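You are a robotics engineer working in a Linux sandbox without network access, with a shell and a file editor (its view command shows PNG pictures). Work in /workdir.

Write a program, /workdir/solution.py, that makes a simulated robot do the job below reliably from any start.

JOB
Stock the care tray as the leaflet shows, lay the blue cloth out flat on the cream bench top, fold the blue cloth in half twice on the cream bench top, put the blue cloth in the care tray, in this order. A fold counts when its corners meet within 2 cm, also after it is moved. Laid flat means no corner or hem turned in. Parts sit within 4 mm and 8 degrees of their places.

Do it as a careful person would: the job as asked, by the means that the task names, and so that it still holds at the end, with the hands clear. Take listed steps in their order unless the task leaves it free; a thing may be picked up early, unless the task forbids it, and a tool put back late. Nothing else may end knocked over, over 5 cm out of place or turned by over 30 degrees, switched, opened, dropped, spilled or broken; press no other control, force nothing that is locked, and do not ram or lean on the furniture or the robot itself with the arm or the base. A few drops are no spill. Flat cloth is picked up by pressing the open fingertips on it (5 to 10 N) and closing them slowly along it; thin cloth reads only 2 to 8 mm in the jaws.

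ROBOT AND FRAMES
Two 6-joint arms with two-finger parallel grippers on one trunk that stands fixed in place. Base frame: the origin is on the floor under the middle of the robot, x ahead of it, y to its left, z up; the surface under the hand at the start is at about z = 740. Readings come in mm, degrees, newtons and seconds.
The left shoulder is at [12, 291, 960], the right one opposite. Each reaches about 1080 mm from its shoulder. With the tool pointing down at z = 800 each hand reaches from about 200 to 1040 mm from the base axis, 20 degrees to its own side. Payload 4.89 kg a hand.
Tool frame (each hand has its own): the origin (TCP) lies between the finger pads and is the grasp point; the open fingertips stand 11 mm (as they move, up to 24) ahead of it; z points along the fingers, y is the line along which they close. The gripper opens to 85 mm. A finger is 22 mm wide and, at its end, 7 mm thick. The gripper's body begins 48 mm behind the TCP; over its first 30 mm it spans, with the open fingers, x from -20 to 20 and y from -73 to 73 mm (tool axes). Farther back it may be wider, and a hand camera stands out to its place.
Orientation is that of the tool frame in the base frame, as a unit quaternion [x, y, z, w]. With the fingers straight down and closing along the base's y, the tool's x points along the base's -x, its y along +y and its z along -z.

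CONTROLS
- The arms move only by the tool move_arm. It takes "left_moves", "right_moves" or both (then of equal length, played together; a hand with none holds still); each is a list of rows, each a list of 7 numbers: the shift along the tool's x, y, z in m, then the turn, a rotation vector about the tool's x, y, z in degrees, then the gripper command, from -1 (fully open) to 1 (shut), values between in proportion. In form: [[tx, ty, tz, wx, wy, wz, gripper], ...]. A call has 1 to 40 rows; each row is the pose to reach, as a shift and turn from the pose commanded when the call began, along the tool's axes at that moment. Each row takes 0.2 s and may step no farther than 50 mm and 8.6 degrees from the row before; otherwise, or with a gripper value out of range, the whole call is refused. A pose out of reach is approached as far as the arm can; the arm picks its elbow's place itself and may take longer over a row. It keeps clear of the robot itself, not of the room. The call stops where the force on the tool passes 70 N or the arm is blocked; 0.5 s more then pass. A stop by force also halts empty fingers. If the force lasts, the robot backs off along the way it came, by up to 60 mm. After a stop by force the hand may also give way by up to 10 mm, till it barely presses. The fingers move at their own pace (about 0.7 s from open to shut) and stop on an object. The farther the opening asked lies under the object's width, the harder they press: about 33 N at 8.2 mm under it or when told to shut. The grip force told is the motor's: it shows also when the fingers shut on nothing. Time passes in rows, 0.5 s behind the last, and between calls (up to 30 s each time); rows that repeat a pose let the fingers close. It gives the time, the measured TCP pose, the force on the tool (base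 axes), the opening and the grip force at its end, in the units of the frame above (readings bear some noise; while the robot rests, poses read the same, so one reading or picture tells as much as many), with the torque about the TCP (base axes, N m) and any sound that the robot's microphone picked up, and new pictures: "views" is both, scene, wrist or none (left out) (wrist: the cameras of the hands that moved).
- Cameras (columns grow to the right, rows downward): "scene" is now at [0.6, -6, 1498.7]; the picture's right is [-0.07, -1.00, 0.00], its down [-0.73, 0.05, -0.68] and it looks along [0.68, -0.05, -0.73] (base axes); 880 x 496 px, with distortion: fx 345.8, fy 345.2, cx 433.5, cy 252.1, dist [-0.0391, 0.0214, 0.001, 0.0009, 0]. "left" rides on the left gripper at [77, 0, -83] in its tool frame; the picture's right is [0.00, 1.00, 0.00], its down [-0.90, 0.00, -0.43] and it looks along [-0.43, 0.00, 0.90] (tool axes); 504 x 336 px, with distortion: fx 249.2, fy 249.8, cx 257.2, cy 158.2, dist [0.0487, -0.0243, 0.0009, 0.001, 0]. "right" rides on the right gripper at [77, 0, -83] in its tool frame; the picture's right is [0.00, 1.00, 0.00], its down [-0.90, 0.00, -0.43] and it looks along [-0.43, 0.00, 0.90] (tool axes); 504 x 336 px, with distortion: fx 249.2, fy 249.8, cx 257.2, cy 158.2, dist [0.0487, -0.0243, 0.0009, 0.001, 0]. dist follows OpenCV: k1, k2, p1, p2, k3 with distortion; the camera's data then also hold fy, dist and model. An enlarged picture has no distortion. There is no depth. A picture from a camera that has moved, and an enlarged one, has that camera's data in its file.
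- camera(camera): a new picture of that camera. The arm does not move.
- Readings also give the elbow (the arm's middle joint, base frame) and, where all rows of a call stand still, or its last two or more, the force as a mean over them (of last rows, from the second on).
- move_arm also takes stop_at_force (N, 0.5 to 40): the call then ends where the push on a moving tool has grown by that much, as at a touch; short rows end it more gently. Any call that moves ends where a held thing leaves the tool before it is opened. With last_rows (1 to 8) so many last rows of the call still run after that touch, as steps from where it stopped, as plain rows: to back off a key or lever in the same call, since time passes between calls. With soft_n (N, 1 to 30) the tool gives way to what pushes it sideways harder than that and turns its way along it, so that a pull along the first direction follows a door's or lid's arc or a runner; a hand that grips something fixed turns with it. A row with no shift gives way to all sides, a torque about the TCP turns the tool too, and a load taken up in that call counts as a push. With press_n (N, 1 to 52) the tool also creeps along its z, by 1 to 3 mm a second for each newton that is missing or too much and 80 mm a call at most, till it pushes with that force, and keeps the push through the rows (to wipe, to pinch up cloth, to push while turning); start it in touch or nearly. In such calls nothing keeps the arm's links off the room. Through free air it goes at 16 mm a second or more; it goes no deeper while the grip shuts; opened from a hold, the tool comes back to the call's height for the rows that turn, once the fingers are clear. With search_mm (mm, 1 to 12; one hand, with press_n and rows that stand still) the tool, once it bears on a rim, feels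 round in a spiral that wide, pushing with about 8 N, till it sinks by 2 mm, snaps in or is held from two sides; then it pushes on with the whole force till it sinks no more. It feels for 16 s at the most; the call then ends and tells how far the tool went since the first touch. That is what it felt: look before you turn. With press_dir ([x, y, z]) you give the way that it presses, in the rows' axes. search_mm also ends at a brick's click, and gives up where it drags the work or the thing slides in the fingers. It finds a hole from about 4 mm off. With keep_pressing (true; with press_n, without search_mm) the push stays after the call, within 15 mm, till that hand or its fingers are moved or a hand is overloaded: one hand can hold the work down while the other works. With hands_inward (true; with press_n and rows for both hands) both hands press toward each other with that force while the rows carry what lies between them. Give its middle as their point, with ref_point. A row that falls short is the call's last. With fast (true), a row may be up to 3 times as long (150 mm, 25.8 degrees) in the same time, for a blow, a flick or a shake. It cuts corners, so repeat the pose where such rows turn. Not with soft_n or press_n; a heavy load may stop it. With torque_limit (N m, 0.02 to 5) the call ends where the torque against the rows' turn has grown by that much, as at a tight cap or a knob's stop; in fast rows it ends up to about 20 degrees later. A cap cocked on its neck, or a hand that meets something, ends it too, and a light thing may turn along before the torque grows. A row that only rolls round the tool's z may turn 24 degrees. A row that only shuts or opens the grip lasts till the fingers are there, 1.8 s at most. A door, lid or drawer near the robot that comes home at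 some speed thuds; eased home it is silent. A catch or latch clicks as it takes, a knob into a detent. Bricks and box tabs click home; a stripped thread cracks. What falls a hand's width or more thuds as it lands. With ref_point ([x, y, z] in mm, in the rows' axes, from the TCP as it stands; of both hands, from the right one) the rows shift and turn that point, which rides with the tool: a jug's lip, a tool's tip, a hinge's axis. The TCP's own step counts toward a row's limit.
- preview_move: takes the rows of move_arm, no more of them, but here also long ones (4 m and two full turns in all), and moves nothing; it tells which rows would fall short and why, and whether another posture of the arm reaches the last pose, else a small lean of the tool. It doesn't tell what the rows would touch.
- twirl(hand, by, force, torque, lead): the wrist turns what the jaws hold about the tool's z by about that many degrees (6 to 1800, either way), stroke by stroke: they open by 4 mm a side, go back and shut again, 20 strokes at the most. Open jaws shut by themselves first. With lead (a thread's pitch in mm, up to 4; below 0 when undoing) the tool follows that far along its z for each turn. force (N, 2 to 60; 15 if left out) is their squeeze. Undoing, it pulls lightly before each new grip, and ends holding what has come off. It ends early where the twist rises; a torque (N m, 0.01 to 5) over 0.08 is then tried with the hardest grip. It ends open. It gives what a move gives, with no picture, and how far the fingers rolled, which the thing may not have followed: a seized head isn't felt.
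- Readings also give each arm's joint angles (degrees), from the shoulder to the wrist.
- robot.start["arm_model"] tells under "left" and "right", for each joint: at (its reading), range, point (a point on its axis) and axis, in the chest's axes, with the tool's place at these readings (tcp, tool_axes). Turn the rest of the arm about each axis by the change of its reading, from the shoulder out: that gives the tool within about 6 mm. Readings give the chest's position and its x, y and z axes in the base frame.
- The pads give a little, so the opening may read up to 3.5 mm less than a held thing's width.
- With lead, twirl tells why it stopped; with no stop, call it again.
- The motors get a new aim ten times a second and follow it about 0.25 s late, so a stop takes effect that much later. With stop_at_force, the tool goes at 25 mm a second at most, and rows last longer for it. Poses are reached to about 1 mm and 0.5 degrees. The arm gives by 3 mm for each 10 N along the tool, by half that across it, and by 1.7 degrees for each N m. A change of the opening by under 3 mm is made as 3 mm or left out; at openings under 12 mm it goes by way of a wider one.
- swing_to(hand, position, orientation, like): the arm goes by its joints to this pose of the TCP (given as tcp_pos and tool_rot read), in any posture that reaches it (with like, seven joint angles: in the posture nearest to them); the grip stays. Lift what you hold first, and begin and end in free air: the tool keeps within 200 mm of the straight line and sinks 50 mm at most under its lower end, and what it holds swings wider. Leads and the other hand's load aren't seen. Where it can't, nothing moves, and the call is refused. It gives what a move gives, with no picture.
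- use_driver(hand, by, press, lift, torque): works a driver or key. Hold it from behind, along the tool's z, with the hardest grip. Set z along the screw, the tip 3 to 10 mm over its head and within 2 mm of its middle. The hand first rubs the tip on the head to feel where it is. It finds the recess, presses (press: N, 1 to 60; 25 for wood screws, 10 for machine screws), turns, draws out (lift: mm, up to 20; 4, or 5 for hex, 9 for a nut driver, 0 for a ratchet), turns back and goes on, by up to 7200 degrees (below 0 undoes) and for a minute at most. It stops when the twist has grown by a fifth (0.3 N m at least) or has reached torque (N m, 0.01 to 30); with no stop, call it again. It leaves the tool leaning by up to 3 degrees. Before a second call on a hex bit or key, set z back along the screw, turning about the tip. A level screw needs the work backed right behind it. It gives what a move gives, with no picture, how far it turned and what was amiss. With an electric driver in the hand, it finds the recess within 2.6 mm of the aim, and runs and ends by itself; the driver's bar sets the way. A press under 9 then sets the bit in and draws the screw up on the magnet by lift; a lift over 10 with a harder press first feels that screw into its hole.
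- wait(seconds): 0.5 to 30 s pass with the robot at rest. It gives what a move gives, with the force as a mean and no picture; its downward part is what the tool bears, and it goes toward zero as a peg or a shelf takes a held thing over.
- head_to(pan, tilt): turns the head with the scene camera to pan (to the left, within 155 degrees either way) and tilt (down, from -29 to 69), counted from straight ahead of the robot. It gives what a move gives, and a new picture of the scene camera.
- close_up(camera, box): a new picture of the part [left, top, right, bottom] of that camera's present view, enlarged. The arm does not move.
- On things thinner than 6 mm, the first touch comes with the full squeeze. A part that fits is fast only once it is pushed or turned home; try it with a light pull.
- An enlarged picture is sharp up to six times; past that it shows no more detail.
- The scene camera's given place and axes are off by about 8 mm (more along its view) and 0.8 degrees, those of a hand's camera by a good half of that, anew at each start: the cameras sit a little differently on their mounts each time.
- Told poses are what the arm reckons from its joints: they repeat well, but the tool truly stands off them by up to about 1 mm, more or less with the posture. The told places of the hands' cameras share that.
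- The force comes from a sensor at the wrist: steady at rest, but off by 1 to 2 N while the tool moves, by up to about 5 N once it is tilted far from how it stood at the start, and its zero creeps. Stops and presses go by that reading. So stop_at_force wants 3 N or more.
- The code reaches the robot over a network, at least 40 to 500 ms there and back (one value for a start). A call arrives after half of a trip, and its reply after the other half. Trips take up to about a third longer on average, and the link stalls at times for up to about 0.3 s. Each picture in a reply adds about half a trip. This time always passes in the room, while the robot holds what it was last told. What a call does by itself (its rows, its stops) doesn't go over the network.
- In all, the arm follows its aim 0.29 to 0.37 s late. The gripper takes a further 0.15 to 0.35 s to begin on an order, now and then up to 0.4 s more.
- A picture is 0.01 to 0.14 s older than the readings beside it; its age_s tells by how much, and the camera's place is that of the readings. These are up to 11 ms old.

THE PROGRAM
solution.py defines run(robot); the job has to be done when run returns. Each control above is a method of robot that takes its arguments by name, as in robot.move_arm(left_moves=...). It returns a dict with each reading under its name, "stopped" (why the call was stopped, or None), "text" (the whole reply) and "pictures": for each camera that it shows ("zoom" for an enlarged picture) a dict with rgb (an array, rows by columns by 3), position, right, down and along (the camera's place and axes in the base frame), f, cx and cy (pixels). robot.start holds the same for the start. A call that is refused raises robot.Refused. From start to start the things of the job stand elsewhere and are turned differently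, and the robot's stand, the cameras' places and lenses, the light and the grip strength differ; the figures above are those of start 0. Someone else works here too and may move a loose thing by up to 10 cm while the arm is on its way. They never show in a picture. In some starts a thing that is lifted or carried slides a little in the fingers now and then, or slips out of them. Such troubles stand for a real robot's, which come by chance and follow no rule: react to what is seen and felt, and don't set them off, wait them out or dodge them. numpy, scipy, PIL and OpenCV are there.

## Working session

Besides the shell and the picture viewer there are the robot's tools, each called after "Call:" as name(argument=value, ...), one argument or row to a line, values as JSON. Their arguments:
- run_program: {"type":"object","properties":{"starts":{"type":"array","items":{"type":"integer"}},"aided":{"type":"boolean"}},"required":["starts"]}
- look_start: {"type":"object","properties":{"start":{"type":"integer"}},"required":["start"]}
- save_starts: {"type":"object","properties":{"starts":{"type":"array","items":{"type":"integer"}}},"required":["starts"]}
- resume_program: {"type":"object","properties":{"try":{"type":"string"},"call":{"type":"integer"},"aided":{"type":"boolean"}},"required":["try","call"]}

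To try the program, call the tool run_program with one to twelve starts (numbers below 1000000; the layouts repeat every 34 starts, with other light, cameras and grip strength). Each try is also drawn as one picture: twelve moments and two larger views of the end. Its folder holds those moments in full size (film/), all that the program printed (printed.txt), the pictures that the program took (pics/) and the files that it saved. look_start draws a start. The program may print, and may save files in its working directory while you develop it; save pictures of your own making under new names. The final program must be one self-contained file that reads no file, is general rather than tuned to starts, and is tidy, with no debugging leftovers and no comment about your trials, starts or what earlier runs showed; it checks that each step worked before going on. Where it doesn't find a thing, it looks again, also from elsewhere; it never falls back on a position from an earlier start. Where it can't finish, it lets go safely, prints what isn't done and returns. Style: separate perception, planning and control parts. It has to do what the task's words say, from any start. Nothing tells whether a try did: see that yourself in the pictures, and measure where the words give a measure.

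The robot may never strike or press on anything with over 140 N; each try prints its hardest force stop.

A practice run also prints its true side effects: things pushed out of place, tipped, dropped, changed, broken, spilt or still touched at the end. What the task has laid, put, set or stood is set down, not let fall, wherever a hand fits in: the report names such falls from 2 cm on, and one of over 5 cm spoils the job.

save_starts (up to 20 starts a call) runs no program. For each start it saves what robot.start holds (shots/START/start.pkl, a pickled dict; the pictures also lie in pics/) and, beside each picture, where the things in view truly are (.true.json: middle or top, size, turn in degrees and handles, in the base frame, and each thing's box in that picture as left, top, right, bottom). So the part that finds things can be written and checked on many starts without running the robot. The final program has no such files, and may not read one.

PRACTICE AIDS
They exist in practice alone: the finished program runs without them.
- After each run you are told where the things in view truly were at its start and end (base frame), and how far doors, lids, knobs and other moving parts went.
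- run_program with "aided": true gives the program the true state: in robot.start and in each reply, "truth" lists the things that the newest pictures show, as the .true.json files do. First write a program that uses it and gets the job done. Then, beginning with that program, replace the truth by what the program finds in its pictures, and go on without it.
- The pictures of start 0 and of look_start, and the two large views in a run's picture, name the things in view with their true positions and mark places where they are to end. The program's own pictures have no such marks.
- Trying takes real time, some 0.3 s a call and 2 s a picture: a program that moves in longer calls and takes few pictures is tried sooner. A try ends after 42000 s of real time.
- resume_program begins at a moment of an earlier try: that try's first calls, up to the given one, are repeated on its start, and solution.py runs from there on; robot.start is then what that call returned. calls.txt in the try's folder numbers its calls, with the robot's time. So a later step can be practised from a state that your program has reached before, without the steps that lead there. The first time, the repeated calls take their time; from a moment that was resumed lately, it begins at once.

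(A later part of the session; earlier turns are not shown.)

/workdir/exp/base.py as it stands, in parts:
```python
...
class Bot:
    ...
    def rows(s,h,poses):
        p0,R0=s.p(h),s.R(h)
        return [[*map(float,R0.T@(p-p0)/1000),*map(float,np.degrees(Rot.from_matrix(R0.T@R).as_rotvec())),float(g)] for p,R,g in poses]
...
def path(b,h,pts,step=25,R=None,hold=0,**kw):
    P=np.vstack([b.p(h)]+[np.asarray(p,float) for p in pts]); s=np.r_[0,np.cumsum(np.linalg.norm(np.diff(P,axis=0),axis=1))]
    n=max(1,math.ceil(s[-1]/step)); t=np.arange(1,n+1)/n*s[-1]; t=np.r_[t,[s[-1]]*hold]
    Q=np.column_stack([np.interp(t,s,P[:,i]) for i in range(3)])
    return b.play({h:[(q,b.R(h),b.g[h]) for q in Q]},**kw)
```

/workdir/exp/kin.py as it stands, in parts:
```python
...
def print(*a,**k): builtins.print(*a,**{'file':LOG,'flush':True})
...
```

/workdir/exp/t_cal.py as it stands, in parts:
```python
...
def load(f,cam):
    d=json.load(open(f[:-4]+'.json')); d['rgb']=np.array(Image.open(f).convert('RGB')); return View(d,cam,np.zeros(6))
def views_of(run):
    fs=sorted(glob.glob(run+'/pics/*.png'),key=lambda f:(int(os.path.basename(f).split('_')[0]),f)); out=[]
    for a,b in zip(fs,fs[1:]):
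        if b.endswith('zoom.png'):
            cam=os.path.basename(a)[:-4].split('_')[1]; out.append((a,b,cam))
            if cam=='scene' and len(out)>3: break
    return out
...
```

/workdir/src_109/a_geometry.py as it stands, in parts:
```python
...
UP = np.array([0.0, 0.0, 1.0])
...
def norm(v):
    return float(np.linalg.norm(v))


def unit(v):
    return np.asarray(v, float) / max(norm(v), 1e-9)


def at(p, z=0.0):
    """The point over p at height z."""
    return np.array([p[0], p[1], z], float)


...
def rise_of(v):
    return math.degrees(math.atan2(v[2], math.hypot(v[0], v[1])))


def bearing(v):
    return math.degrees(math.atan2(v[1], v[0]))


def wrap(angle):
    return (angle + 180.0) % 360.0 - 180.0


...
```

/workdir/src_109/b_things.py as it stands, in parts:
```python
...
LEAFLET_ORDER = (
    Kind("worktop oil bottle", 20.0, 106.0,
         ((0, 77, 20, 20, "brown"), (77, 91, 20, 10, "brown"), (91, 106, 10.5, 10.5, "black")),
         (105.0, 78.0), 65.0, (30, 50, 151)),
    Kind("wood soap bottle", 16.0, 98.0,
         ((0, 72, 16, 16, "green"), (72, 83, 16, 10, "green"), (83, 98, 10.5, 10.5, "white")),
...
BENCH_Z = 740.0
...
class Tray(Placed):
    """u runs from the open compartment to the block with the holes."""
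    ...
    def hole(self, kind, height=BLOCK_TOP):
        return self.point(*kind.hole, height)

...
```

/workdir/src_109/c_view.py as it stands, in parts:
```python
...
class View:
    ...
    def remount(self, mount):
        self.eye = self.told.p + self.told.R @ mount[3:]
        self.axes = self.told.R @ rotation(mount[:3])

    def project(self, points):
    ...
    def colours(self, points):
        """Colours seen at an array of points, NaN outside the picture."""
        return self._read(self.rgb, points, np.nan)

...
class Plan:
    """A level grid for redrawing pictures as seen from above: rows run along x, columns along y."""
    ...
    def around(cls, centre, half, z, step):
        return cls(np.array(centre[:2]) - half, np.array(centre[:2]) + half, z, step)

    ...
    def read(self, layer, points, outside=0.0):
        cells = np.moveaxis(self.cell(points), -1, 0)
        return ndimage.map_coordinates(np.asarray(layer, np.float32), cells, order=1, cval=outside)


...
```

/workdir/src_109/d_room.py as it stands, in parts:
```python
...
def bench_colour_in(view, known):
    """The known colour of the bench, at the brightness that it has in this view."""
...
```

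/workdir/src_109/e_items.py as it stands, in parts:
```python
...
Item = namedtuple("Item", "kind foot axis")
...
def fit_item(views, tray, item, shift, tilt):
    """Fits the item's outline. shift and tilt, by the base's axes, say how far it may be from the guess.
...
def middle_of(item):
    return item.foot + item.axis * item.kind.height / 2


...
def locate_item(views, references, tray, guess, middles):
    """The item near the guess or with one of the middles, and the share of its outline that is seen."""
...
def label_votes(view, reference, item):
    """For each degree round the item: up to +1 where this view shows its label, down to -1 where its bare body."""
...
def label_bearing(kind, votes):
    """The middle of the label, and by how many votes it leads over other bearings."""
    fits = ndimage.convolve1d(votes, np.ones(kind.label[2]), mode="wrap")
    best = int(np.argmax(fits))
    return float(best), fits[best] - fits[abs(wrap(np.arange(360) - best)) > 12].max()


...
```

```bash
cd /workdir && nproc && for s in $(seq 157 168); do python3 exp/mk_cal.py 107_start$s & done >/dev/null 2>&1; wait; for s in $(seq 169 176); do python3 exp/mk_cal.py 109_start$s & done > /dev/null 2>&1; wait; ls runs/10[79]_*/cal.pkl | wc -l
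cat > exp/t_lab2.py <<'E'
import sys,pickle; __name__='m'
exec(open('/workdir/exp/t_cal.py').read())
def pairs(run):
    fs=sorted(glob.glob(run+'/pics/*.png'),key=lambda f:(int(os.path.basename(f).split('_')[0]),f))
    return [(a,b,os.path.basename(a)[:-4].split('_')[1]) for a,b in zip(fs,fs[1:]) if b.endswith('zoom.png') and not a.endswith('zoom.png')]
out=[]
for RUN in sys.argv[1:]:
    s=int(RUN.split('start')[1]); RUN='runs/'+RUN
    m,refs,pl,_,_=pickle.load(open(RUN+'/cal.pkl','rb')); tray=Tray(*pl[1])
    T={t['name']:t for t in json.load(open('shots/%d/pics/000_scene.true.json'%s))['things'] if 'centre' in t}
    P=pairs(RUN); n=len(views_of(RUN))
    for kind in LEAFLET_ORDER[:3]:
        if kind.name not in T: continue
        t=T[kind.name]; known=Item(kind,at(t['centre'],BENCH_Z),UP); acc=0
        for a,b,cam in P[n:n+45]:
            if cam=='scene': continue
            d=json.load(open(b[:-4]+'.json')); e=np.array(d['position']); al=np.array(d['along'])
            v=load(b,cam); v.remount(m[cam]); px=v.project(middle_of(known))
            dist=norm(v.eye-middle_of(known))
            if norm(px-v.size/2)>90 or not 150<dist<330: continue
            ref=bench_colour_in(v,refs[cam])
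            middles=Plan.around(middle_of(known),8,middle_of(known)[2],1.5).points.reshape(-1,3)
            item,share=locate_item([v],[ref],tray,known,middles)
            if not item or share<0.52: continue
            item=Item(kind,at(item.foot,BENCH_Z),UP); votes=label_votes(v,ref,item); lb,lead=label_bearing(kind,votes); acc=acc+votes; lc,leadc=label_bearing(kind,acc)
            tl=t['yaw']-90
            print(s,kind.name[:9],os.path.basename(b),'d %3.0f'%dist,'rise %2.0f'%rise_of(v.eye-middle_of(item)),'from %4.0f'%wrap(bearing(v.eye-item.foot)-tl),'err %4.0f lead %4.1f'%(wrap(lb-tl),lead),'| sum err %4.0f lead %4.1f'%(wrap(lc-tl),leadc),(item.foot-known.foot)[:2])
            out.append((s,kind.name,b,cam,item.foot,tl,dist))
    pickle.dump(out,open(RUN+'/labviews.pkl','wb'))
E
for r in $(cd runs; ls -d 107_start* 109_start169 109_start17[0-6]); do python3 exp/t_lab2.py $r > /tmp/lab_$r.txt 2>&1 & done; wait; cat /tmp/lab_10*.txt | cut -c1-130
```

```text
2
20
157 worktop o 061_zoom.png d 288 rise 63 from -140 err   -6 lead  1.3 | sum err   -6 lead  1.3 [ 1.2 -0.2]
157 worktop o 064_zoom.png d 291 rise 55 from  -77 err    0 lead 12.9 | sum err    0 lead 13.3 [0.7 0.5]
157 worktop o 068_zoom.png d 198 rise 68 from -133 err   -9 lead  1.5 | sum err    0 lead 12.8 [ 0.8 -0.5]
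157 wood soap 097_zoom.png d 289 rise 64 from  113 err    0 lead  6.1 | sum err    0 lead  6.1 [0.5 0.1]
157 wood soap 100_zoom.png d 292 rise 56 from -180 err  -41 lead  0.6 | sum err    0 lead  6.1 [0.1 0.9]
157 wood soap 104_zoom.png d 287 rise 57 from   43 err    0 lead 10.7 | sum err    0 lead 16.8 [ 0.6 -0.1]
157 wood soap 107_zoom.png d 194 rise 68 from   10 err    0 lead  0.0 | sum err    0 lead 18.6 [0.5 0. ]
157 beeswax j 135_zoom.png d 286 rise 62 from   75 err   -1 lead 11.8 | sum err   -1 lead 11.8 [ 0.4 -0.1]
157 beeswax j 139_zoom.png d 174 rise 64 from    5 err   11 lead  0.0 | sum err   -1 lead 12.3 [0.4 0. ]
158 worktop o 059_zoom.png d 291 rise 64 from   78 err    0 lead 10.2 | sum err    0 lead 10.2 [ 0.1 -0.2]
158 worktop o 063_zoom.png d 201 rise 68 from   24 err   23 lead  0.0 | sum err    0 lead 11.5 [ 0.4 -0.3]
158 wood soap 090_zoom.png d 290 rise 64 from   76 err    0 lead  9.3 | sum err    0 lead  9.3 [0.3 0.3]
158 wood soap 094_zoom.png d 197 rise 68 from   13 err    3 lead  0.0 | sum err    0 lead 11.3 [ 0.2 -0. ]
158 wood soap 104_zoom.png d 168 rise 66 from   10 err    5 lead  0.0 | sum err    0 lead 11.9 [-5.5  3.7]
158 beeswax j 121_zoom.png d 287 rise 64 from  119 err    0 lead  5.3 | sum err    0 lead  5.3 [0.4 0.1]
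158 beeswax j 124_zoom.png d 286 rise 58 from -161 err   60 lead  0.4 | sum err    0 lead  5.3 [0.4 0.7]
158 beeswax j 128_zoom.png d 291 rise 56 from   44 err    1 lead 10.8 | sum err    1 lead 15.8 [ 0.7 -0.3]
158 beeswax j 131_zoom.png d 177 rise 65 from   -4 err   -2 lead  0.2 | sum err    1 lead 15.8 [ 0.6 -0.1]
159 worktop o 061_zoom.png d 283 rise 63 from  153 err  -71 lead  0.1 | sum err  -71 lead  0.1 [-0.2 -0.3]
159 worktop o 064_zoom.png d 285 rise 56 from -129 err   -2 lead  6.7 | sum err   -2 lead  6.7 [-0.1  0.2]
159 worktop o 068_zoom.png d 287 rise 56 from   77 err    0 lead 11.7 | sum err    0 lead 18.8 [-0.2 -0.5]
159 worktop o 072_zoom.png d 192 rise 67 from   21 err   14 lead  0.0 | sum err    0 lead 17.9 [ 0.1 -0.5]
159 wood soap 101_zoom.png d 284 rise 62 from   51 err    0 lead 11.4 | sum err    0 lead 11.4 [0.2 0.6]
159 wood soap 104_zoom.png d 189 rise 66 from   18 err   14 lead  0.0 | sum err    0 lead 10.8 [-0.2  0.6]
159 beeswax j 131_zoom.png d 278 rise 63 from -165 err   21 lead  0.0 | sum err   21 lead  0.0 [-0.3  0.4]
159 beeswax j 135_zoom.png d 280 rise 56 from  -90 err   -1 lead 12.3 | sum err   -1 lead 12.3 [-0.1  0.9]
159 beeswax j 139_zoom.png d 167 rise 63 from   20 err   27 lead  0.0 | sum err   -1 lead 10.3 [-0.4  0.3]
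159 beeswax j 149_zoom.png d 175 rise 58 from   18 err   18 lead  1.9 | sum err    0 lead  6.7 [-22.5   3.4]
160 worktop o 061_zoom.png d 280 rise 65 from  -48 err   -2 lead  9.1 | sum err   -2 lead  9.1 [ 0.7 -0.3]
160 worktop o 064_zoom.png d 190 rise 69 from  -44 err   -2 lead  2.8 | sum err   -2 lead 11.9 [ 0.6 -0.4]
160 worktop o 081_zoom.png d 324 rise 75 from  -48 err    5 lead  1.6 | sum err   -2 lead 13.2 [ 0.1 -0.1]
160 worktop o 085_zoom.png d 324 rise 62 from   11 err   15 lead  0.2 | sum err   -2 lead 16.1 [0.3 0.4]
160 worktop o 088_zoom.png d 324 rise 62 from -109 err    6 lead  7.3 | sum err   -1 lead 16.6 [-0.5 -0.1]
160 worktop o 092_zoom.png d 281 rise 64 from  -50 err    6 lead 11.2 | sum err    5 lead 25.5 [ 0.1 -0.3]
160 worktop o 095_zoom.png d 191 rise 69 from  -44 err    5 lead  4.3 | sum err    5 lead 29.9 [ 0.2 -0.1]
160 wood soap 122_zoom.png d 279 rise 64 from  165 err   26 lead  0.1 | sum err   26 lead  0.1 [0.  0.7]
160 wood soap 126_zoom.png d 281 rise 57 from -114 err    0 lead 10.3 | sum err    0 lead 10.3 [0.2 1.6]
160 wood soap 129_zoom.png d 186 rise 68 from   13 err   14 lead  0.0 | sum err    0 lead 10.2 [-0.6  0.5]
160 wood soap 140_zoom.png d 158 rise 66 from   15 err   15 lead  0.3 | sum err    0 lead  9.7 [4.  2.2]
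160 beeswax j 156_zoom.png d 276 rise 64 from   31 err    0 lead  5.2 | sum err    0 lead  5.2 [ 0.2 -0.2]
160 beeswax j 160_zoom.png d 278 rise 57 from  112 err    0 lead 10.9 | sum err    0 lead 18.1 [0.4 0.3]
160 beeswax j 163_zoom.png d 164 rise 65 from   19 err    6 lead  0.1 | sum err    0 lead 17.1 [ 0.1 -0.2]
160 beeswax j 173_zoom.png d 172 rise 61 from   19 err   16 lead  0.6 | sum err    0 lead 13.8 [19.2 -5.1]
161 worktop o 072_zoom.png d 290 rise 68 from -150 err  -21 lead  0.3 | sum err  -21 lead  0.3 [-0.5 -0.1]
161 worktop o 078_zoom.png d 287 rise 57 from  154 err   17 lead  1.1 | sum err   17 lead  0.8 [ 0.3 -0.4]
161 worktop o 140_zoom.png d 284 rise 64 from -155 err  -22 lead  0.4 | sum err   17 lead  0.4 [-0.2 -0.3]
161 worktop o 143_zoom.png d 285 rise 57 from  -77 err    0 lead 11.8 | sum err    0 lead 11.1 [-0.2  1. ]
161 worktop o 147_zoom.png d 191 rise 68 from -104 err   -2 lead  6.6 | sum err    0 lead 17.7 [-0.3  0.2]
161 wood soap 173_zoom.png d 284 rise 64 from  -41 err   -1 lead  8.1 | sum err   -1 lead  8.1 [-0.4 -0.2]
161 wood soap 176_zoom.png d 188 rise 67 from  -30 err   -2 lead  1.4 | sum err   -1 lead  9.5 [-0.3  0.3]
161 beeswax j 202_zoom.png d 277 rise 64 from  -99 err    0 lead 10.1 | sum err    0 lead 10.1 [-0.2  0.6]
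161 beeswax j 205_zoom.png d 167 rise 64 from  -33 err   -2 lead  2.2 | sum err    0 lead 14.6 [0.2 0.6]
161 beeswax j 215_zoom.png d 174 rise 60 from  -31 err  -30 lead  1.2 | sum err   -1 lead  8.4 [ 3.8 18.4]
162 worktop o 060_zoom.png d 288 rise 64 from  179 err  -49 lead  0.7 | sum err  -49 lead  0.7 [-0.5 -0.4]
162 worktop o 064_zoom.png d 289 rise 57 from -103 err   -1 lead 11.9 | sum err   -1 lead 11.9 [-0.5 -0.2]
162 worktop o 068_zoom.png d 196 rise 67 from   18 err   13 lead  0.0 | sum err   -1 lead 10.9 [-0.7 -1.1]
162 wood soap 097_zoom.png d 288 rise 63 from  -42 err    0 lead  8.4 | sum err    0 lead  8.4 [0.1 0.2]
162 wood soap 100_zoom.png d 193 rise 67 from  -24 err  -32 lead  0.0 | sum err   -1 lead  8.7 [0.2 0.4]
162 wood soap 110_zoom.png d 165 rise 64 from  -27 err  -22 lead  0.0 | sum err   -1 lead  4.6 [-4.5 -3.4]
162 beeswax j 127_zoom.png d 284 rise 63 from  -32 err   -1 lead  6.2 | sum err   -1 lead  6.2 [0.4 0.3]
162 beeswax j 130_zoom.png d 283 rise 57 from   47 err   -1 lead 12.3 | sum err   -1 lead 18.9 [-0.6  0.3]
162 beeswax j 134_zoom.png d 173 rise 64 from  -25 err   -3 lead  0.2 | sum err   -1 lead 18.7 [-0.1  0.1]
163 worktop o 061_zoom.png d 297 rise 64 from  146 err    9 lead  0.2 | sum err    9 lead  0.2 [0.2 0.6]
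163 worktop o 064_zoom.png d 298 rise 55 from -153 err  -16 lead  1.1 | sum err  -16 lead  1.4 [0.5 1.1]
163 worktop o 068_zoom.png d 296 rise 56 from   81 err    1 lead 10.7 | sum err    1 lead  9.6 [0.7 0.3]
163 worktop o 071_zoom.png d 207 rise 67 from  152 err   21 lead  0.2 | sum err    1 lead  9.6 [-0.2  0.5]
163 wood soap 100_zoom.png d 296 rise 64 from  -75 err    0 lead 11.4 | sum err    0 lead 11.4 [ 0.2 -0.5]
163 wood soap 103_zoom.png d 203 rise 66 from -154 err   74 lead  0.4 | sum err    0 lead 11.4 [ 0.2 -0.2]
163 beeswax j 131_zoom.png d 295 rise 63 from   80 err    0 lead 11.2 | sum err    0 lead 11.2 [ 0.3 -0.4]
163 beeswax j 135_zoom.png d 183 rise 63 from  152 err   31 lead  2.9 | sum err    0 lead 11.2 [-0.8 -0.6]
163 beeswax j 145_zoom.png d 191 rise 61 from  151 err  152 lead  0.9 | sum err    0 lead 11.2 [ 0.9 11.6]
164 worktop o 059_zoom.png d 289 rise 60 from   75 err    0 lead 11.5 | sum err    0 lead 11.5 [0.1 0.3]
164 worktop o 063_zoom.png d 192 rise 61 from   34 err    2 lead  0.3 | sum err    1 lead 14.7 [0.1 0.1]
164 wood soap 091_zoom.png d 291 rise 64 from -100 err   -1 lead 10.5 | sum err   -1 lead 10.5 [0.5 0.8]
164 wood soap 094_zoom.png d 195 rise 66 from  -16 err  -24 lead  0.0 | sum err   -1 lead 11.7 [-0.4  0.8]
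164 beeswax j 122_zoom.png d 285 rise 63 from  -23 err   -1 lead  2.7 | sum err   -1 lead  2.7 [0.3 0.7]
164 beeswax j 125_zoom.png d 285 rise 57 from   51 err    0 lead 12.6 | sum err    0 lead 15.1 [-0.2  1.5]
164 beeswax j 129_zoom.png d 174 rise 64 from  -22 err   -6 lead  0.0 | sum err    0 lead 14.0 [0.3 0.4]
164 beeswax j 139_zoom.png d 182 rise 59 from  -21 err  -20 lead  1.3 | sum err   -1 lead 11.1 [20.6  3.1]
165 worktop o 063_zoom.png d 292 rise 64 from   81 err    0 lead 10.9 | sum err    0 lead 10.9 [0.6 0.2]
165 worktop o 066_zoom.png d 192 rise 62 from   31 err   27 lead  0.3 | sum err    0 lead 11.1 [0.6 0.2]
165 wood soap 095_zoom.png d 290 rise 64 from  121 err    1 lead  4.3 | sum err    1 lead  4.3 [ 1.  -0.5]
165 wood soap 098_zoom.png d 292 rise 57 from -162 err  -24 lead  0.4 | sum err    1 lead  4.3 [0.6 0.5]
165 wood soap 102_zoom.png d 291 rise 57 from   44 err    0 lead 10.4 | sum err    1 lead 13.9 [ 0.8 -1.3]
165 wood soap 106_zoom.png d 196 rise 67 from   21 err   16 lead  0.0 | sum err    1 lead 17.8 [ 0.6 -0.9]
165 wood soap 116_zoom.png d 168 rise 65 from   18 err   13 lead  0.0 | sum err    1 lead 19.7 [-1.   5.9]
165 beeswax j 133_zoom.png d 285 rise 64 from    3 err   -2 lead  0.1 | sum err   -2 lead  0.1 [ 1.  -0.2]
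165 beeswax j 136_zoom.png d 287 rise 57 from   80 err    0 lead 12.3 | sum err    0 lead 12.6 [0.2 0.4]
166 worktop o 064_zoom.png d 284 rise 63 from -125 err   -3 lead  4.7 | sum err   -3 lead  4.7 [ 0.1 -0.5]
166 worktop o 068_zoom.png d 285 rise 56 from  -47 err   -1 lead 11.4 | sum err   -1 lead 15.8 [0.5 0.1]
166 worktop o 072_zoom.png d 192 rise 67 from -115 err   -3 lead  4.7 | sum err   -1 lead 20.6 [ 0.2 -0.4]
166 wood soap 101_zoom.png d 282 rise 63 from  -27 err    0 lead  3.8 | sum err    0 lead  3.8 [0.2 0.2]
166 wood soap 104_zoom.png d 285 rise 56 from   45 err    0 lead 12.2 | sum err    0 lead 15.9 [-0.2  0.8]
166 wood soap 108_zoom.png d 187 rise 67 from  -25 err  -33 lead  0.0 | sum err    0 lead 15.8 [-0.2  0.2]
166 beeswax j 135_zoom.png d 279 rise 63 from  148 err   11 lead  0.1 | sum err   11 lead  0.1 [0.5 0.3]
166 beeswax j 139_zoom.png d 279 rise 56 from -134 err   -2 lead  3.5 | sum err   -2 lead  3.4 [0.8 0.7]
166 beeswax j 142_zoom.png d 280 rise 56 from   70 err    0 lead 11.5 | sum err   -1 lead 15.2 [0.3 0.5]
166 beeswax j 146_zoom.png d 168 rise 63 from   13 err   13 lead  0.6 | sum err    0 lead 15.2 [ 0.3 -0.1]
166 beeswax j 156_zoom.png d 174 rise 59 from   14 err   16 lead  1.0 | sum err    0 lead 13.5 [-14. -14.]
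167 worktop o 059_zoom.png d 282 rise 64 from  157 err  -71 lead  0.6 | sum err  -71 lead  0.6 [0.3 0.6]
167 worktop o 063_zoom.png d 287 rise 55 from -126 err   -2 lead  7.8 | sum err   -2 lead  7.8 [0.3 1.6]
167 worktop o 067_zoom.png d 191 rise 67 from   20 err   11 lead  0.0 | sum err   -2 lead  6.1 [-0.2  0.2]
167 wood soap 096_zoom.png d 281 rise 64 from   38 err    0 lead  7.4 | sum err    0 lead  7.4 [1.3 0.4]
167 wood soap 099_zoom.png d 187 rise 67 from   21 err   26 lead  0.0 | sum err    0 lead  6.2 [1.1 0.5]
167 wood soap 109_zoom.png d 159 rise 61 from   21 err   22 lead  0.9 | sum err    1 lead  2.9 [ 7.  -0.5]
167 beeswax j 126_zoom.png d 275 rise 64 from   -5 err   -7 lead  0.4 | sum err   -7 lead  0.4 [0.7 0.1]
167 beeswax j 129_zoom.png d 283 rise 55 from   71 err    0 lead 12.3 | sum err    0 lead 12.4 [0.8 0.8]
167 beeswax j 133_zoom.png d 165 rise 64 from    3 err    0 lead  0.3 | sum err    0 lead 13.9 [0.8 0.1]
168 worktop o 060_zoom.png d 281 rise 64 from   54 err    0 lead 11.2 | sum err    0 lead 11.2 [ 1.4 -0.4]
168 worktop o 064_zoom.png d 191 rise 67 from   16 err   13 lead  0.0 | sum err    0 lead 11.4 [0.9 0. ]
168 wood soap 093_zoom.png d 282 rise 64 from    3 err    3 lead  0.6 | sum err    3 lead  0.6 [1.2 1.1]
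168 wood soap 096_zoom.png d 282 rise 57 from   78 err    1 lead 12.0 | sum err    1 lead 13.2 [-0.1  0.8]
168 wood soap 100_zoom.png d 186 rise 67 from    4 err   -1 lead  0.0 | sum err    1 lead 13.3 [0.8 0.7]
168 beeswax j 127_zoom.png d 280 rise 63 from -176 err   41 lead  0.0 | sum err   41 lead  0.0 [ 1.4 -0. ]
168 beeswax j 131_zoom.png d 279 rise 56 from  -97 err   -1 lead 11.7 | sum err   -1 lead 11.7 [ 0.8 -0.3]
168 beeswax j 134_zoom.png d 166 rise 64 from   15 err   20 lead  0.1 | sum err    0 lead 11.5 [0.9 0. ]
169 worktop o 063_zoom.png d 280 rise 63 from   97 err    0 lead  9.3 | sum err    0 lead  9.3 [-0.1  0.6]
169 worktop o 067_zoom.png d 191 rise 68 from   12 err    4 lead  0.0 | sum err    0 lead 11.3 [-0.6  0.3]
169 wood soap 096_zoom.png d 281 rise 64 from  163 err  -61 lead  0.1 | sum err  -61 lead  0.1 [ 0.2 -0.2]
169 wood soap 099_zoom.png d 279 rise 58 from -115 err   -1 lead 10.3 | sum err   -1 lead 10.3 [-0. -0.]
169 wood soap 103_zoom.png d 186 rise 67 from   13 err   21 lead  0.0 | sum err   -1 lead 10.0 [-0.1 -0.5]
169 wood soap 113_zoom.png d 158 rise 65 from   10 err   14 lead  0.1 | sum err   -1 lead  9.8 [1.7 6.4]
169 beeswax j 130_zoom.png d 276 rise 64 from  -13 err  -15 lead  0.2 | sum err  -15 lead  0.2 [0.8 0.4]
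169 beeswax j 134_zoom.png d 276 rise 57 from   68 err    0 lead 12.0 | sum err    0 lead 11.6 [0.1 0.3]
169 beeswax j 137_zoom.png d 166 rise 64 from  -12 err  -12 lead  0.6 | sum err    0 lead 11.1 [0.2 0. ]
170 worktop o 059_zoom.png d 288 rise 63 from -160 err  -27 lead  0.7 | sum err  -27 lead  0.7 [-0.1 -0.6]
170 worktop o 063_zoom.png d 290 rise 56 from  -84 err    0 lead 12.1 | sum err    0 lead 12.1 [0.2 0.8]
170 worktop o 066_zoom.png d 195 rise 67 from -154 err  -33 lead  1.0 | sum err    0 lead 12.1 [ 0.  -0.5]
170 wood soap 095_zoom.png d 287 rise 63 from   19 err   16 lead  0.3 | sum err   16 lead  0.3 [0.6 0.1]
170 wood soap 098_zoom.png d 289 rise 56 from   95 err    1 lead 10.5 | sum err    1 lead 12.6 [0.7 1.4]
170 wood soap 102_zoom.png d 192 rise 67 from   12 err    8 lead  0.0 | sum err    1 lead 12.5 [ 0.2 -0.3]
170 beeswax j 129_zoom.png d 283 rise 63 from   89 err    0 lead 10.5 | sum err    0 lead 10.5 [-0.6 -0.2]
170 beeswax j 133_zoom.png d 171 rise 63 from   17 err   20 lead  0.3 | sum err    0 lead 11.2 [-1.3 -1. ]
171 worktop o 059_zoom.png d 282 rise 63 from  -10 err  -14 lead  0.1 | sum err  -14 lead  0.1 [ 0.6 -0.1]
171 worktop o 063_zoom.png d 283 rise 57 from   68 err    1 lead 11.9 | sum err    1 lead 11.5 [-0.   0.7]
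171 worktop o 066_zoom.png d 190 rise 67 from   -2 err   -2 lead  0.1 | sum err    1 lead 11.5 [ 0.2 -0.2]
171 wood soap 094_zoom.png d 281 rise 63 from  -89 err   -1 lead 10.5 | sum err   -1 lead 10.5 [ 0.3 -0.3]
171 wood soap 098_zoom.png d 187 rise 66 from  -20 err  -23 lead  0.0 | sum err   -1 lead 11.7 [-0.  -0.2]
171 wood soap 108_zoom.png d 160 rise 63 from  -20 err  -26 lead  0.0 | sum err   -1 lead  9.3 [-1.3 -5.4]
171 beeswax j 125_zoom.png d 277 rise 62 from   -9 err   -6 lead  0.6 | sum err   -6 lead  0.6 [1.  0.9]
171 beeswax j 129_zoom.png d 277 rise 55 from   66 err    0 lead 12.4 | sum err    0 lead 12.1 [0.1 0.9]
171 beeswax j 132_zoom.png d 167 rise 64 from   -3 err  -17 lead  0.3 | sum err    0 lead 12.0 [-0.2  0.2]
171 beeswax j 151_zoom.png d 325 rise 68 from  -19 err   87 lead  6.2 | sum err    0 lead 13.0 [23.3  6.5]
171 beeswax j 155_zoom.png d 315 rise 63 from   43 err   62 lead  1.8 | sum err    1 lead  4.3 [2.7 8.1]
171 beeswax j 165_zoom.png d 268 rise 56 from   67 err    2 lead 12.3 | sum err    2 lead 17.9 [-10.8  18.3]
172 worktop o 061_zoom.png d 283 rise 63 from  -64 err   -1 lead 11.2 | sum err   -1 lead 11.2 [ 0.6 -0.8]
172 worktop o 065_zoom.png d 193 rise 67 from  -56 err   -2 lead  7.9 | sum err   -1 lead 19.5 [ 0.2 -0.8]
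172 wood soap 094_zoom.png d 286 rise 63 from  -26 err   -1 lead  3.5 | sum err   -1 lead  3.5 [ 0.3 -0.1]
172 wood soap 097_zoom.png d 284 rise 56 from   53 err    1 lead 11.6 | sum err    1 lead 14.5 [-0.3  0.8]
172 wood soap 101_zoom.png d 188 rise 66 from  -15 err  -14 lead  0.2 | sum err    0 lead 15.1 [-0.3 -0.2]
172 wood soap 111_zoom.png d 161 rise 60 from  -16 err  -12 lead  0.4 | sum err    0 lead 12.7 [4.7 0.1]
172 beeswax j 128_zoom.png d 279 rise 63 from  -48 err    0 lead 10.6 | sum err    0 lead 10.6 [0.7 0.5]
172 beeswax j 132_zoom.png d 168 rise 63 from  -41 err   -1 lead  7.9 | sum err   -1 lead 19.3 [0.4 0.3]
172 beeswax j 142_zoom.png d 175 rise 58 from  -40 err  -34 lead  0.4 | sum err   -1 lead  9.0 [19.7  7.4]
173 worktop o 061_zoom.png d 290 rise 64 from -164 err  -32 lead  0.3 | sum err  -32 lead  0.3 [-0.1  0.2]
173 worktop o 064_zoom.png d 291 rise 57 from  -93 err   -1 lead 12.6 | sum err   -1 lead 12.6 [-0.3  0.7]
173 worktop o 068_zoom.png d 202 rise 67 from   27 err   19 lead  0.0 | sum err   -1 lead 10.7 [-0.2 -0.9]
173 wood soap 097_zoom.png d 292 rise 63 from   29 err    1 lead  3.7 | sum err    1 lead  3.7 [-0.2  0.3]
173 wood soap 100_zoom.png d 291 rise 57 from  101 err    1 lead 12.6 | sum err    1 lead 16.4 [-1.2  0.5]
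173 wood soap 103_zoom.png d 196 rise 67 from   25 err   30 lead  0.0 | sum err    1 lead 15.1 [-0.6  0.2]
173 wood soap 114_zoom.png d 169 rise 64 from   26 err   25 lead  0.4 | sum err    1 lead 10.7 [-6.   0.2]
173 beeswax j 131_zoom.png d 289 rise 62 from  -96 err    1 lead 12.1 | sum err    1 lead 12.1 [-0.3  0.3]
173 beeswax j 134_zoom.png d 176 rise 64 from  -34 err   -2 lead  4.6 | sum err    0 lead 16.6 [-0.2  0.1]
174 worktop o 059_zoom.png d 294 rise 64 from   15 err   15 lead  0.5 | sum err   15 lead  0.5 [0.7 0. ]
174 worktop o 063_zoom.png d 293 rise 57 from   88 err    1 lead 12.4 | sum err    1 lead 12.1 [-0.2  1. ]
174 worktop o 066_zoom.png d 201 rise 68 from   16 err   20 lead  0.0 | sum err    1 lead 11.8 [ 0.1 -0.1]
174 wood soap 094_zoom.png d 293 rise 63 from -175 err  -34 lead  0.0 | sum err  -34 lead  0.0 [ 0.4 -0.5]
174 wood soap 097_zoom.png d 292 rise 57 from  -99 err   -1 lead 12.0 | sum err   -1 lead 12.0 [-0.2  0.3]
174 wood soap 101_zoom.png d 197 rise 67 from  152 err  -76 lead  0.0 | sum err   -1 lead 12.0 [ 0.4 -0.2]
174 beeswax j 129_zoom.png d 290 rise 63 from -147 err   26 lead  0.0 | sum err   26 lead  0.0 [ 0.2 -0.8]
174 beeswax j 132_zoom.png d 289 rise 57 from  -70 err    0 lead 12.2 | sum err    0 lead 12.3 [0.1 0.1]
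174 beeswax j 135_zoom.png d 177 rise 64 from -145 err   76 lead  0.0 | sum err    0 lead 12.3 [-0.  -0.9]
174 beeswax j 145_zoom.png d 184 rise 59 from -144 err   26 lead  0.0 | sum err    0 lead 12.2 [21.   4.1]
175 worktop o 059_zoom.png d 286 rise 62 from  147 err  -76 lead  0.0 | sum err  -76 lead  0.0 [0.5 0.2]
175 worktop o 063_zoom.png d 289 rise 57 from -137 err   -4 lead  3.5 | sum err   -4 lead  3.3 [0.1 1.3]
175 worktop o 067_zoom.png d 288 rise 56 from   71 err    1 lead 10.6 | sum err    0 lead 14.4 [ 0.4 -0.2]
175 worktop o 070_zoom.png d 197 rise 66 from  150 err  -85 lead  1.0 | sum err    0 lead 14.3 [ 0.2 -0.1]
175 wood soap 098_zoom.png d 289 rise 62 from  166 err   26 lead  0.1 | sum err   26 lead  0.1 [0.3 0.4]
175 wood soap 102_zoom.png d 286 rise 56 from -119 err   -1 lead  9.6 | sum err   -1 lead  9.6 [-0.6  1.2]
175 wood soap 105_zoom.png d 193 rise 66 from  169 err  -61 lead  0.6 | sum err   -1 lead  9.6 [-0. -0.]
175 beeswax j 133_zoom.png d 284 rise 62 from   89 err   -1 lead 11.9 | sum err   -1 lead 11.9 [0.2 0.2]
175 beeswax j 137_zoom.png d 171 rise 63 from  134 err    2 lead  1.0 | sum err   -1 lead 12.7 [-0.2  0.2]
175 beeswax j 147_zoom.png d 179 rise 57 from  135 err  -77 lead  0.0 | sum err   -1 lead 10.5 [17.  17.4]
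176 worktop o 060_zoom.png d 299 rise 62 from  -31 err   -2 lead  4.2 | sum err   -2 lead  4.2 [0.7 0.1]
176 worktop o 063_zoom.png d 294 rise 57 from   38 err    0 lead 11.9 | sum err    0 lead 15.3 [0.1 0.6]
176 worktop o 067_zoom.png d 206 rise 64 from  -28 err   -4 lead  0.6 | sum err   -1 lead 16.4 [ 1. -0.]
176 wood soap 095_zoom.png d 297 rise 62 from   85 err    0 lead 10.6 | sum err    0 lead 10.6 [ 0.8 -0.2]
176 wood soap 098_zoom.png d 203 rise 64 from   20 err   20 lead  0.3 | sum err    0 lead 11.0 [ 0.7 -0.6]
176 beeswax j 125_zoom.png d 295 rise 61 from   72 err    0 lead 11.5 | sum err    0 lead 11.5 [ 0.6 -0.3]
176 beeswax j 129_zoom.png d 183 rise 61 from   16 err   15 lead  1.1 | sum err    0 lead 11.0 [ 0.9 -0.5]
```

```bash
cd /workdir && cat > exp/t_lab3.py <<'E'
import sys,pickle; __name__='m'
exec(open('/workdir/exp/t_cal.py').read())
RUN='runs/109_start171'; m,refs,pl,_,_=pickle.load(open(RUN+'/cal.pkl','rb')); tray=Tray(*pl[1])
def unwrap(v,item,mid,lo=0,hi=None):
    k=item.kind; a=np.radians(mid+np.arange(-130,130,0.25)); h=np.arange(hi or k.height,lo,-0.25)
    o=np.stack([np.cos(a),np.sin(a),0*a],1)
    im=np.nan_to_num(v.colours(item.foot+(k.radius+0.2)*o+h[:,None,None]*UP))
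    im*= (o@unit(v.eye-middle_of(item))>0.1)[None,:,None]
    im=np.ascontiguousarray(np.clip(im*1.3,0,255).astype(np.uint8)[...,::-1])
    for d in(-75,0,75): im[:,int((130+d)*4)]=(0,0,255)
    return im
def V(n):
    v=load(RUN+'/pics/%03d_zoom.png'%n,'right'); v.remount(m['right']); return v
k=LEAFLET_ORDER[1]; rows=[]
for n in(94,98,105): rows.append(unwrap(V(n),Item(k,np.array([539.,-427.2,740]),UP),-92,22,72))
seat=Item(k,tray.hole(k,6),UP); v=V(122); it,sh=fit_item([v],tray,seat,(1,1,3),0.7); print(it.foot-seat.foot,sh)
rows.append(unwrap(v,it,tray.yaw-90,22,72))
k=LEAFLET_ORDER[2]
rows.append(unwrap(V(129),Item(k,np.array([885.,-215.2,740]),UP),-159,0,45))
cv2.imwrite('v/a.png',np.vstack(rows))
E
python3 exp/t_lab3.py; P=runs/109_start171/pics; ls $P | grep png | sed -n 88,150p | tr '\n' ' '
```

```text
[-0.9  0.   1.3] 0.984375
167_right.png 168_zoom.png 174_right.png 175_zoom.png 177_right.png 178_zoom.png 181_right.png 182_zoom.png 183_right.png 184_zoom.png 190_right.png 191_zoom.png 194_right.png 195_zoom.png 197_right.png 198_zoom.png 203_right.png 204_zoom.png 207_right.png 208_zoom.png 210_right.png 211_zoom.png 212_right.png 213_zoom.png 220_right.png 221_zoom.png 223_right.png 224_zoom.png 226_right.png 227_zoom.png 233_right.png 234_zoom.png 236_right.png 237_zoom.png 239_right.png 240_zoom.png 241_right.png 242_zoom.png 249_right.png 250_zoom.png 252_scene.png 254_left.png 255_zoom.png 267_left.png 268_zoom.png 285_left.png 286_zoom.png 303_left.png 304_zoom.png 315_left.png 316_zoom.png 331_left.png 332_zoom.png 346_left.png 347_zoom.png 350_left.png 351_right.png 360_left.png 361_zoom.png 364_left.png 365_right.png 374_left.png 375_zoom.png 
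```

View /workdir/v/a.png

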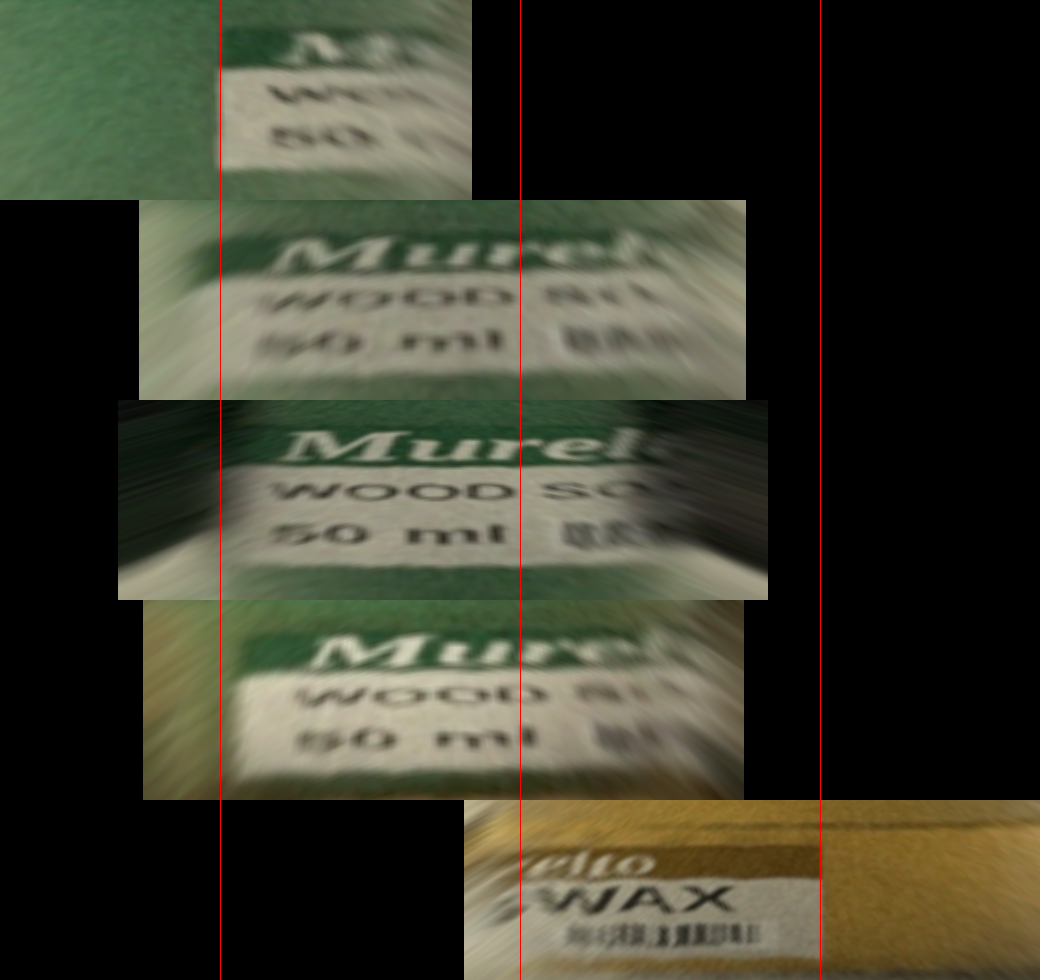

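```bash
cd /workdir && F=""; for s in 180 175 179 171; do F="$F $(ls runs/109_start$s/pics/*_zoom.png | sort -t/ -k4 -n | tail -7 | sed -n '1p;2p;3p;6p;7p' | tr '\n' ' ')"; done; python3 tile.py v/a.png 5 380 $F; cat src/j_fold_plans.py
```

```text
# The cloth is folded from the bench's front edge, where a hem that overhangs can be clasped by its two faces.
OVERHANG, EDGE_GAP, CLASP_INSET, PARTING = 16.0, 1.2, 14.0, 16.0
CLOSING = np.linspace(65.0, 0.0, 14)
# The way of a hem that is folded over: how far along and how high it is, as shares of its whole way, and the shares
# of the fingers' first and last tilt.
ARCH = ((0, 0, 1, 0), (0, 0.025, 1, 0), (0.12, 0.18, 0.6, 0), (0.3, 0.35, 0.2, 0),
        (0.5, 0.42, 0, 0.5), (0.75, 0.26, 0, 1), (0.94, 0.06, 0, 1), (1, 0, 0, 1))
# The way up with the folded cloth: how far in and how high the fingertips are, and the share of their first tilt.
ASCENT = ((0, 0, 1), (0, 7, 1), (25, 50, 0.6), (75, 115, 0.1))
# Ways down into the tray: how far before the end and how high the fingertips are, and the share of their last tilt.
# The first draws the cloth over the tray's rim, which pulls all its layers taut; the second needs less room.
OVER_THE_RIM = ((215, 140, 2), (150, 90, 1.3), (100, 70, 1), (65, 50, 1), (35, 26, 1), (20, 15, 1), (0, 13, 1))
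WITHIN_THE_RIM = ((136, 134, 0), (114, 112, 0.2), (76, 84, 0.7), (41, 50, 1), (27, 29, 1), (16, 14, 1), (0, 13, 1))
DESCENT = len(OVER_THE_RIM)
# The way of the opened fingers that brush a hem out of their grip: toward its edge, and up.
LEAVING = ((PARTING / 2, 0), (14, 6), (27, 9), (27, 60))

# How a hand clasps a hem: by how much its fingers point aside, on which side its camera is,
# and by how much its fingers point down.
Clasp = namedtuple("Clasp", "skew camera tilt")
# A frame that the fingertips pass, with its u toward the cloth; and how much of its first tilt and of its last one
# the hand has there, counted from upright.
Pass = namedtuple("Pass", "frame first last")
# The poses of the open hand on its way under the hem, of the hand while it shuts, of the hand with the cloth, and of
# the hand that has let go; or all these by hand.
Clasping = namedtuple("Clasping", "cost coming closing going leaving")


def clasp_pose(frame, clasp, opening=0.0):
    """The fingertips on the frame's v, with their lowest edge at its height."""
    along, side = heading(frame.yaw + clasp.skew), clasp.camera * heading(frame.yaw + clasp.skew + 90)
    turn, aside = rotation(frame.axes[1] * clasp.tilt), math.sin(math.radians(clasp.skew))
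    tip = frame.point(0, 10 * aside, (opening / 2 + 7) * abs(turn[2, 2]))
    return Pose(tip - turn @ (fingertip_lead(opening) * along + 11 * abs(aside) * frame.axes[0]),
                turn @ np.column_stack([side, cross(along, side), along]))


def under_hem(frame, clasp, opening, shift=(0, 0, 0)):
    """The open hand with its lower finger where it is in the clasp, or shifted from there in the frame's axes."""
    shut, upward = clasp_pose(frame, clasp), rotation(frame.axes[1] * clasp.tilt) @ UP
    return Pose(shut.p + shut.R[:, 2] * (fingertip_lead(0) - fingertip_lead(opening)) + upward * opening / 2 + shift @ frame.axes,
                shut.R)


def scooping(frame, clasp):
    """The open hand comes down before the hem, reaches under it, and raises it along its arc on the lower finger."""
    shifts = ((-28, 0, 20), (-24, 0, -20), (0, 0, -31), (0, 0, -20), (-7, 0, -7), (-7, 0, 1), (0, 0, 0))
    return ([clasp_pose(Placed(frame.point(70, 0, 150), frame.yaw), clasp._replace(tilt=85))]
            + [under_hem(frame, clasp, CLOSING[0], shift) for shift in shifts])


def clasp_ways(arm, world, passes, last_tilts, leaving):
    """The ways for one hand to clasp the hem at the first pass and take it through the others."""
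    ways = []
    for skew, camera in itertools.product(range(-50, 51, 10), (1, -1)):
        for tilt in (26, 33, 40, 46, 52):
            clasp = Clasp(skew, camera, tilt)
            coming, shut = scooping(passes[0].frame, clasp), clasp_pose(passes[0].frame, clasp)
            if (all(arm.slack(pose) > 3 for pose in coming + [shut]) and min(map(arm.own_gap, coming[2:4] + [shut])) > 4
                    and not world.shuns(coming[0]) and not world.shuns(shut)):
                break
        else:
            continue
        for rank, last in enumerate(last_tilts):
            going = [clasp_pose(each.frame, clasp._replace(tilt=90 + each.first * (tilt - 90) + each.last * (last - 90)))
                     for each in passes]
            gone = [clasp_pose(frame, clasp._replace(tilt=last), PARTING) for frame in leaving]
            if (all(arm.slack(pose) > 8 for pose in gone + going[1:])
                    and all(world.clearance(arm.spheres(pose, PARTING)) > 4 for pose in gone + going[:0:-1])):
                closing = [under_hem(passes[0].frame, clasp, opening) for opening in CLOSING]
                ways.append(Clasping(0.03 * (tilt - 26) ** 2 + 0.04 * skew ** 2 + 5 * rank, coming, closing, going, gone))
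                break
    return ways


def plan_clasping(arms, world, passes, last_tilts, way):
    """The best way for both hands to clasp a hem and take it through their passes, or None.

    way: 1 if the opened fingers are to brush the hem down along the last pass's u, -1 if against it."""
    ways = []
    for hand in HANDS:
        end = passes[hand][-1].frame
        leaving = [Placed(end.point(way * u, 0, height), end.yaw) for u, height in LEAVING]
        ways.append(clasp_ways(arms[hand], world, passes[hand], last_tilts, leaving))
    for pair in sorted(itertools.product(*ways), key=lambda pair: pair[0].cost + pair[1].cost):
        costs, coming, closing, going, gone = (dict(zip(HANDS, each)) for each in zip(*pair))
        spheres = [arms[hand].spheres(coming[hand][-1], CLOSING[0]) for hand in HANDS]
        if (gap_between(*spheres) > 12 and min(map(world.clearance, spheres)) > 3
                and clear_way(arms, world, {hand: coming[hand] + going[hand] + gone[hand] for hand in HANDS})):
            return Clasping(sum(costs.values()), coming, closing, going, gone)
    return None


def clasp_places(bench, corners):
    """By hand: the frame of its clasp, and the near and the far corner of its side.

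    corners: anticlockwise from the near left one."""
    return {hand: (Placed(bench.point(-EDGE_GAP, bench.local(near)[1] - side * CLASP_INSET, -2), bench.yaw), near, far)
            for hand, side, near, far in (("left", 1, corners[0], corners[3]), ("right", -1, corners[1], corners[2]))}


def plan_fold(arms, world, corners):
    """The best way to lay the near corners on the far ones, or None."""
    passes, yaw = {}, bearing(corners[3] - corners[2]) - 90
    for hand, (start, near, far) in clasp_places(world.bench, corners).items():
        depth, inset, _ = -start.local(near)
        way, turn = Placed(far, yaw).point(-depth - 1.5, inset, 9) - start.centre, wrap(yaw - start.yaw)
        passes[hand] = [Pass(Placed(start.centre + share * way + UP * height * norm(way), start.yaw + share * turn), first, last)
                        for share, height, first, last in ARCH]
    return plan_clasping(arms, world, passes, (105, 90, 78), 1)


def plan_stowing(arms, world, corners):
    """The best way to lift the folded cloth by its near side and lay it into the compartment, or None."""
    places, tray = clasp_places(world.bench, corners), world.tray
    start = Placed(np.mean([frame.centre for frame, _, _ in places.values()], 0), world.bench.yaw)
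    turns = sorted((wrap(tray.yaw + quarter - start.yaw) for quarter in (0, 90, 180, 270)), key=abs)[:3]
    for turn, descent, aside in itertools.product(turns, (OVER_THE_RIM, WITHIN_THE_RIM), (0, 9, -9, 18, -18)):
        end = Placed(Placed(tray.compartment(), start.yaw + turn).point(-46, aside), start.yaw + turn)
        first, last = start.point(95, 0, 2), end.point(descent[0][0], 0, -Tray.FLOOR)
        if tray.local(last)[0] > Tray.BLOCK_FROM:
            continue
        crossed = world.distance(np.linspace(first, last, 12) + UP * 120).min() < 70
        over = [(Placed(first + share * (last - first) + UP * (275 if crossed else 200), start.yaw + share * turn),
                 0, share * descent[0][2]) for share in np.linspace(0, 1, 2 + int(abs(turn) // 15))]
        up = [(Placed(start.point(u, 0, height), start.yaw), share, 0) for u, height, share in ASCENT]
        down = [(Placed(end.point(u, 0, height), end.yaw), 0, share) for u, height, share in descent]
        passes = {hand: [Pass(Placed(frame.point(*start.local(places[hand][0].centre)), frame.yaw), *tilts)
                         for frame, *tilts in up + over + down] for hand in HANDS}
        plan = plan_clasping(arms, world, passes, (78, 90, 100), -1)
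        if plan:
            return plan._replace(cost=plan.cost + abs(aside) + 0.3 * abs(turn) + 60 * (descent is WITHIN_THE_RIM))
    return None


def lane_corners(bench, across, width, length):
    return np.array([bench.point(u - OVERHANG, across + side * width / 2)
                     for u, side in ((0, 1), (0, -1), (length, -1), (length, 1))])


def plan_lanes(arms, world, near, width, length, planner):
    """Places along the front edge where a cloth of this size can overhang for the planner's move, the best first."""
    bench, lanes = world.bench, []
    present, tray = bench.local(near)[1], bench.local(world.tray.centre)[1]
    for across in tray + np.sign(present - tray) * np.arange(0, 700, 12):
        corners = lane_corners(bench, across, width, length)
        margin = things_margin(world, np.linspace(corners, np.roll(corners, 1, 0), 8)).min()
        if len(lanes) == 4 or margin > 150 or bench.inset(corners[2:]).min() < 5:
            break
        plan = margin > 14 and planner(arms, world, corners)
        if plan:
            lanes.append((plan.cost + 0.6 * max(40 - margin, 0), across))
    return [across for _, across in sorted(lanes)]


def pin_ways(arm, points, turns):
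    """Costs and poses for shut fingertips that go through the points while they turn with the cloth."""
    ways, far = [], int(np.argmax([apart(point, arm.base) for point in points]))
    for aside, pitch in itertools.product((0, 45, -45, 90, -90), (0, 10, 20, 30)):
        yaw = bearing(points[far] - arm.base) + aside - turns[far]
        poses = [air_pose(arm, point, tool_axes(yaw + turn, pitch), 12) for point, turn in zip(points, turns)]
        if all(poses):
            ways.append((max(strain(arm, pose) for pose in poses) + abs(lean_of(poses[-1]) - lean_of(poses[0])), poses))
    return ways


def plan_pinning(arms, world, tracks, turns):
    """The cost and the stations for two fingertips that follow one of the pairs of tracks, each given with its cost."""
    options = []
    for cost, pair in tracks:
        for order in (pair, pair[::-1]):
            ways = [pin_ways(arms[hand], points, turns) for hand, points in zip(HANDS, order)]
            options += [(cost + left[0] + right[0], {"left": left[1], "right": right[1]})
                        for left, right in itertools.product(*ways)]
    return cheapest(arms, world, options)


def pin_places(corners):
    axes = Placed(corners[0], bearing(corners[0] - corners[1]) - 90).axes
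    return corners + ((39, -20, 0), (39, 20, 0), (-21, 21, 0), (-21, -21, 0)) @ axes


def plan_shift(arms, world, corners, across):
    """A pinning that slides and turns the cloth till its first side lies along the front edge, or None."""
    hem = Placed((corners[0] + corners[1]) / 2, bearing(corners[0] - corners[1]) - 90)
    first, turn = Placed(corners.mean(0), hem.yaw), wrap(world.bench.yaw - hem.yaw)
    way = Placed(world.bench.point(12, across), world.bench.yaw).point(*hem.local(first.centre)) - first.centre
    shares, shape = np.linspace(0, 1, 2 + int(abs(turn) // 10)), first.local(corners)
    away = unit(at(first.centre - world.tray.centre))
    for detour in (0, 25, 50, 80):
        frames = [Placed(first.centre + share * way + away * detour * math.sin(math.pi * share), first.yaw + share * turn)
                  for share in shares]
        for frame in frames[1:-1]:
            frame.centre += world.bench.axes[0] * max(0, 6 - world.bench.local(frame.centre + shape @ frame.axes)[:, 0].min())
        if all(things_margin(world, frame.centre + shape @ frame.axes).min() > 12 for frame in frames[1:-1]):
            break
    tracks = [[frame.point(*pin) for frame in frames] for pin in first.local(pin_places(corners))]
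    pushed = max(way @ first.axes[0], 0)
    return plan_pinning(arms, world, ((2 * abs(turn) + 2 * pushed, tracks[:2]), (20 + 10 * (turn < 0), tracks[1::2]),
                                      (20 + 10 * (turn > 0), tracks[::2])), shares * turn)


def plan_pull(arms, world, corners, overhang=OVERHANG):
    """A pinning that pulls the first side straight out over the front edge, or None."""
    inward, pulls = world.bench.axes[0], world.bench.local(corners[:2])[:, 0] + overhang + 2.5
    pins = pin_places(corners)[:2] + (overhang - OVERHANG) * inward
    return plan_pinning(arms, world, [(0, [[pin, pin - pull * inward] for pin, pull in zip(pins, pulls)])], (0, 0))


def plan_draw_back(arms, world, corners, length):
    """A pinning that draws the cloth away from the front edge by its far side, or None."""
    tracks = [[pin, pin + length * world.bench.axes[0]] for pin in pin_places(corners)[2:]]
    return plan_pinning(arms, world, [(0, tracks)], (0, 0))
```

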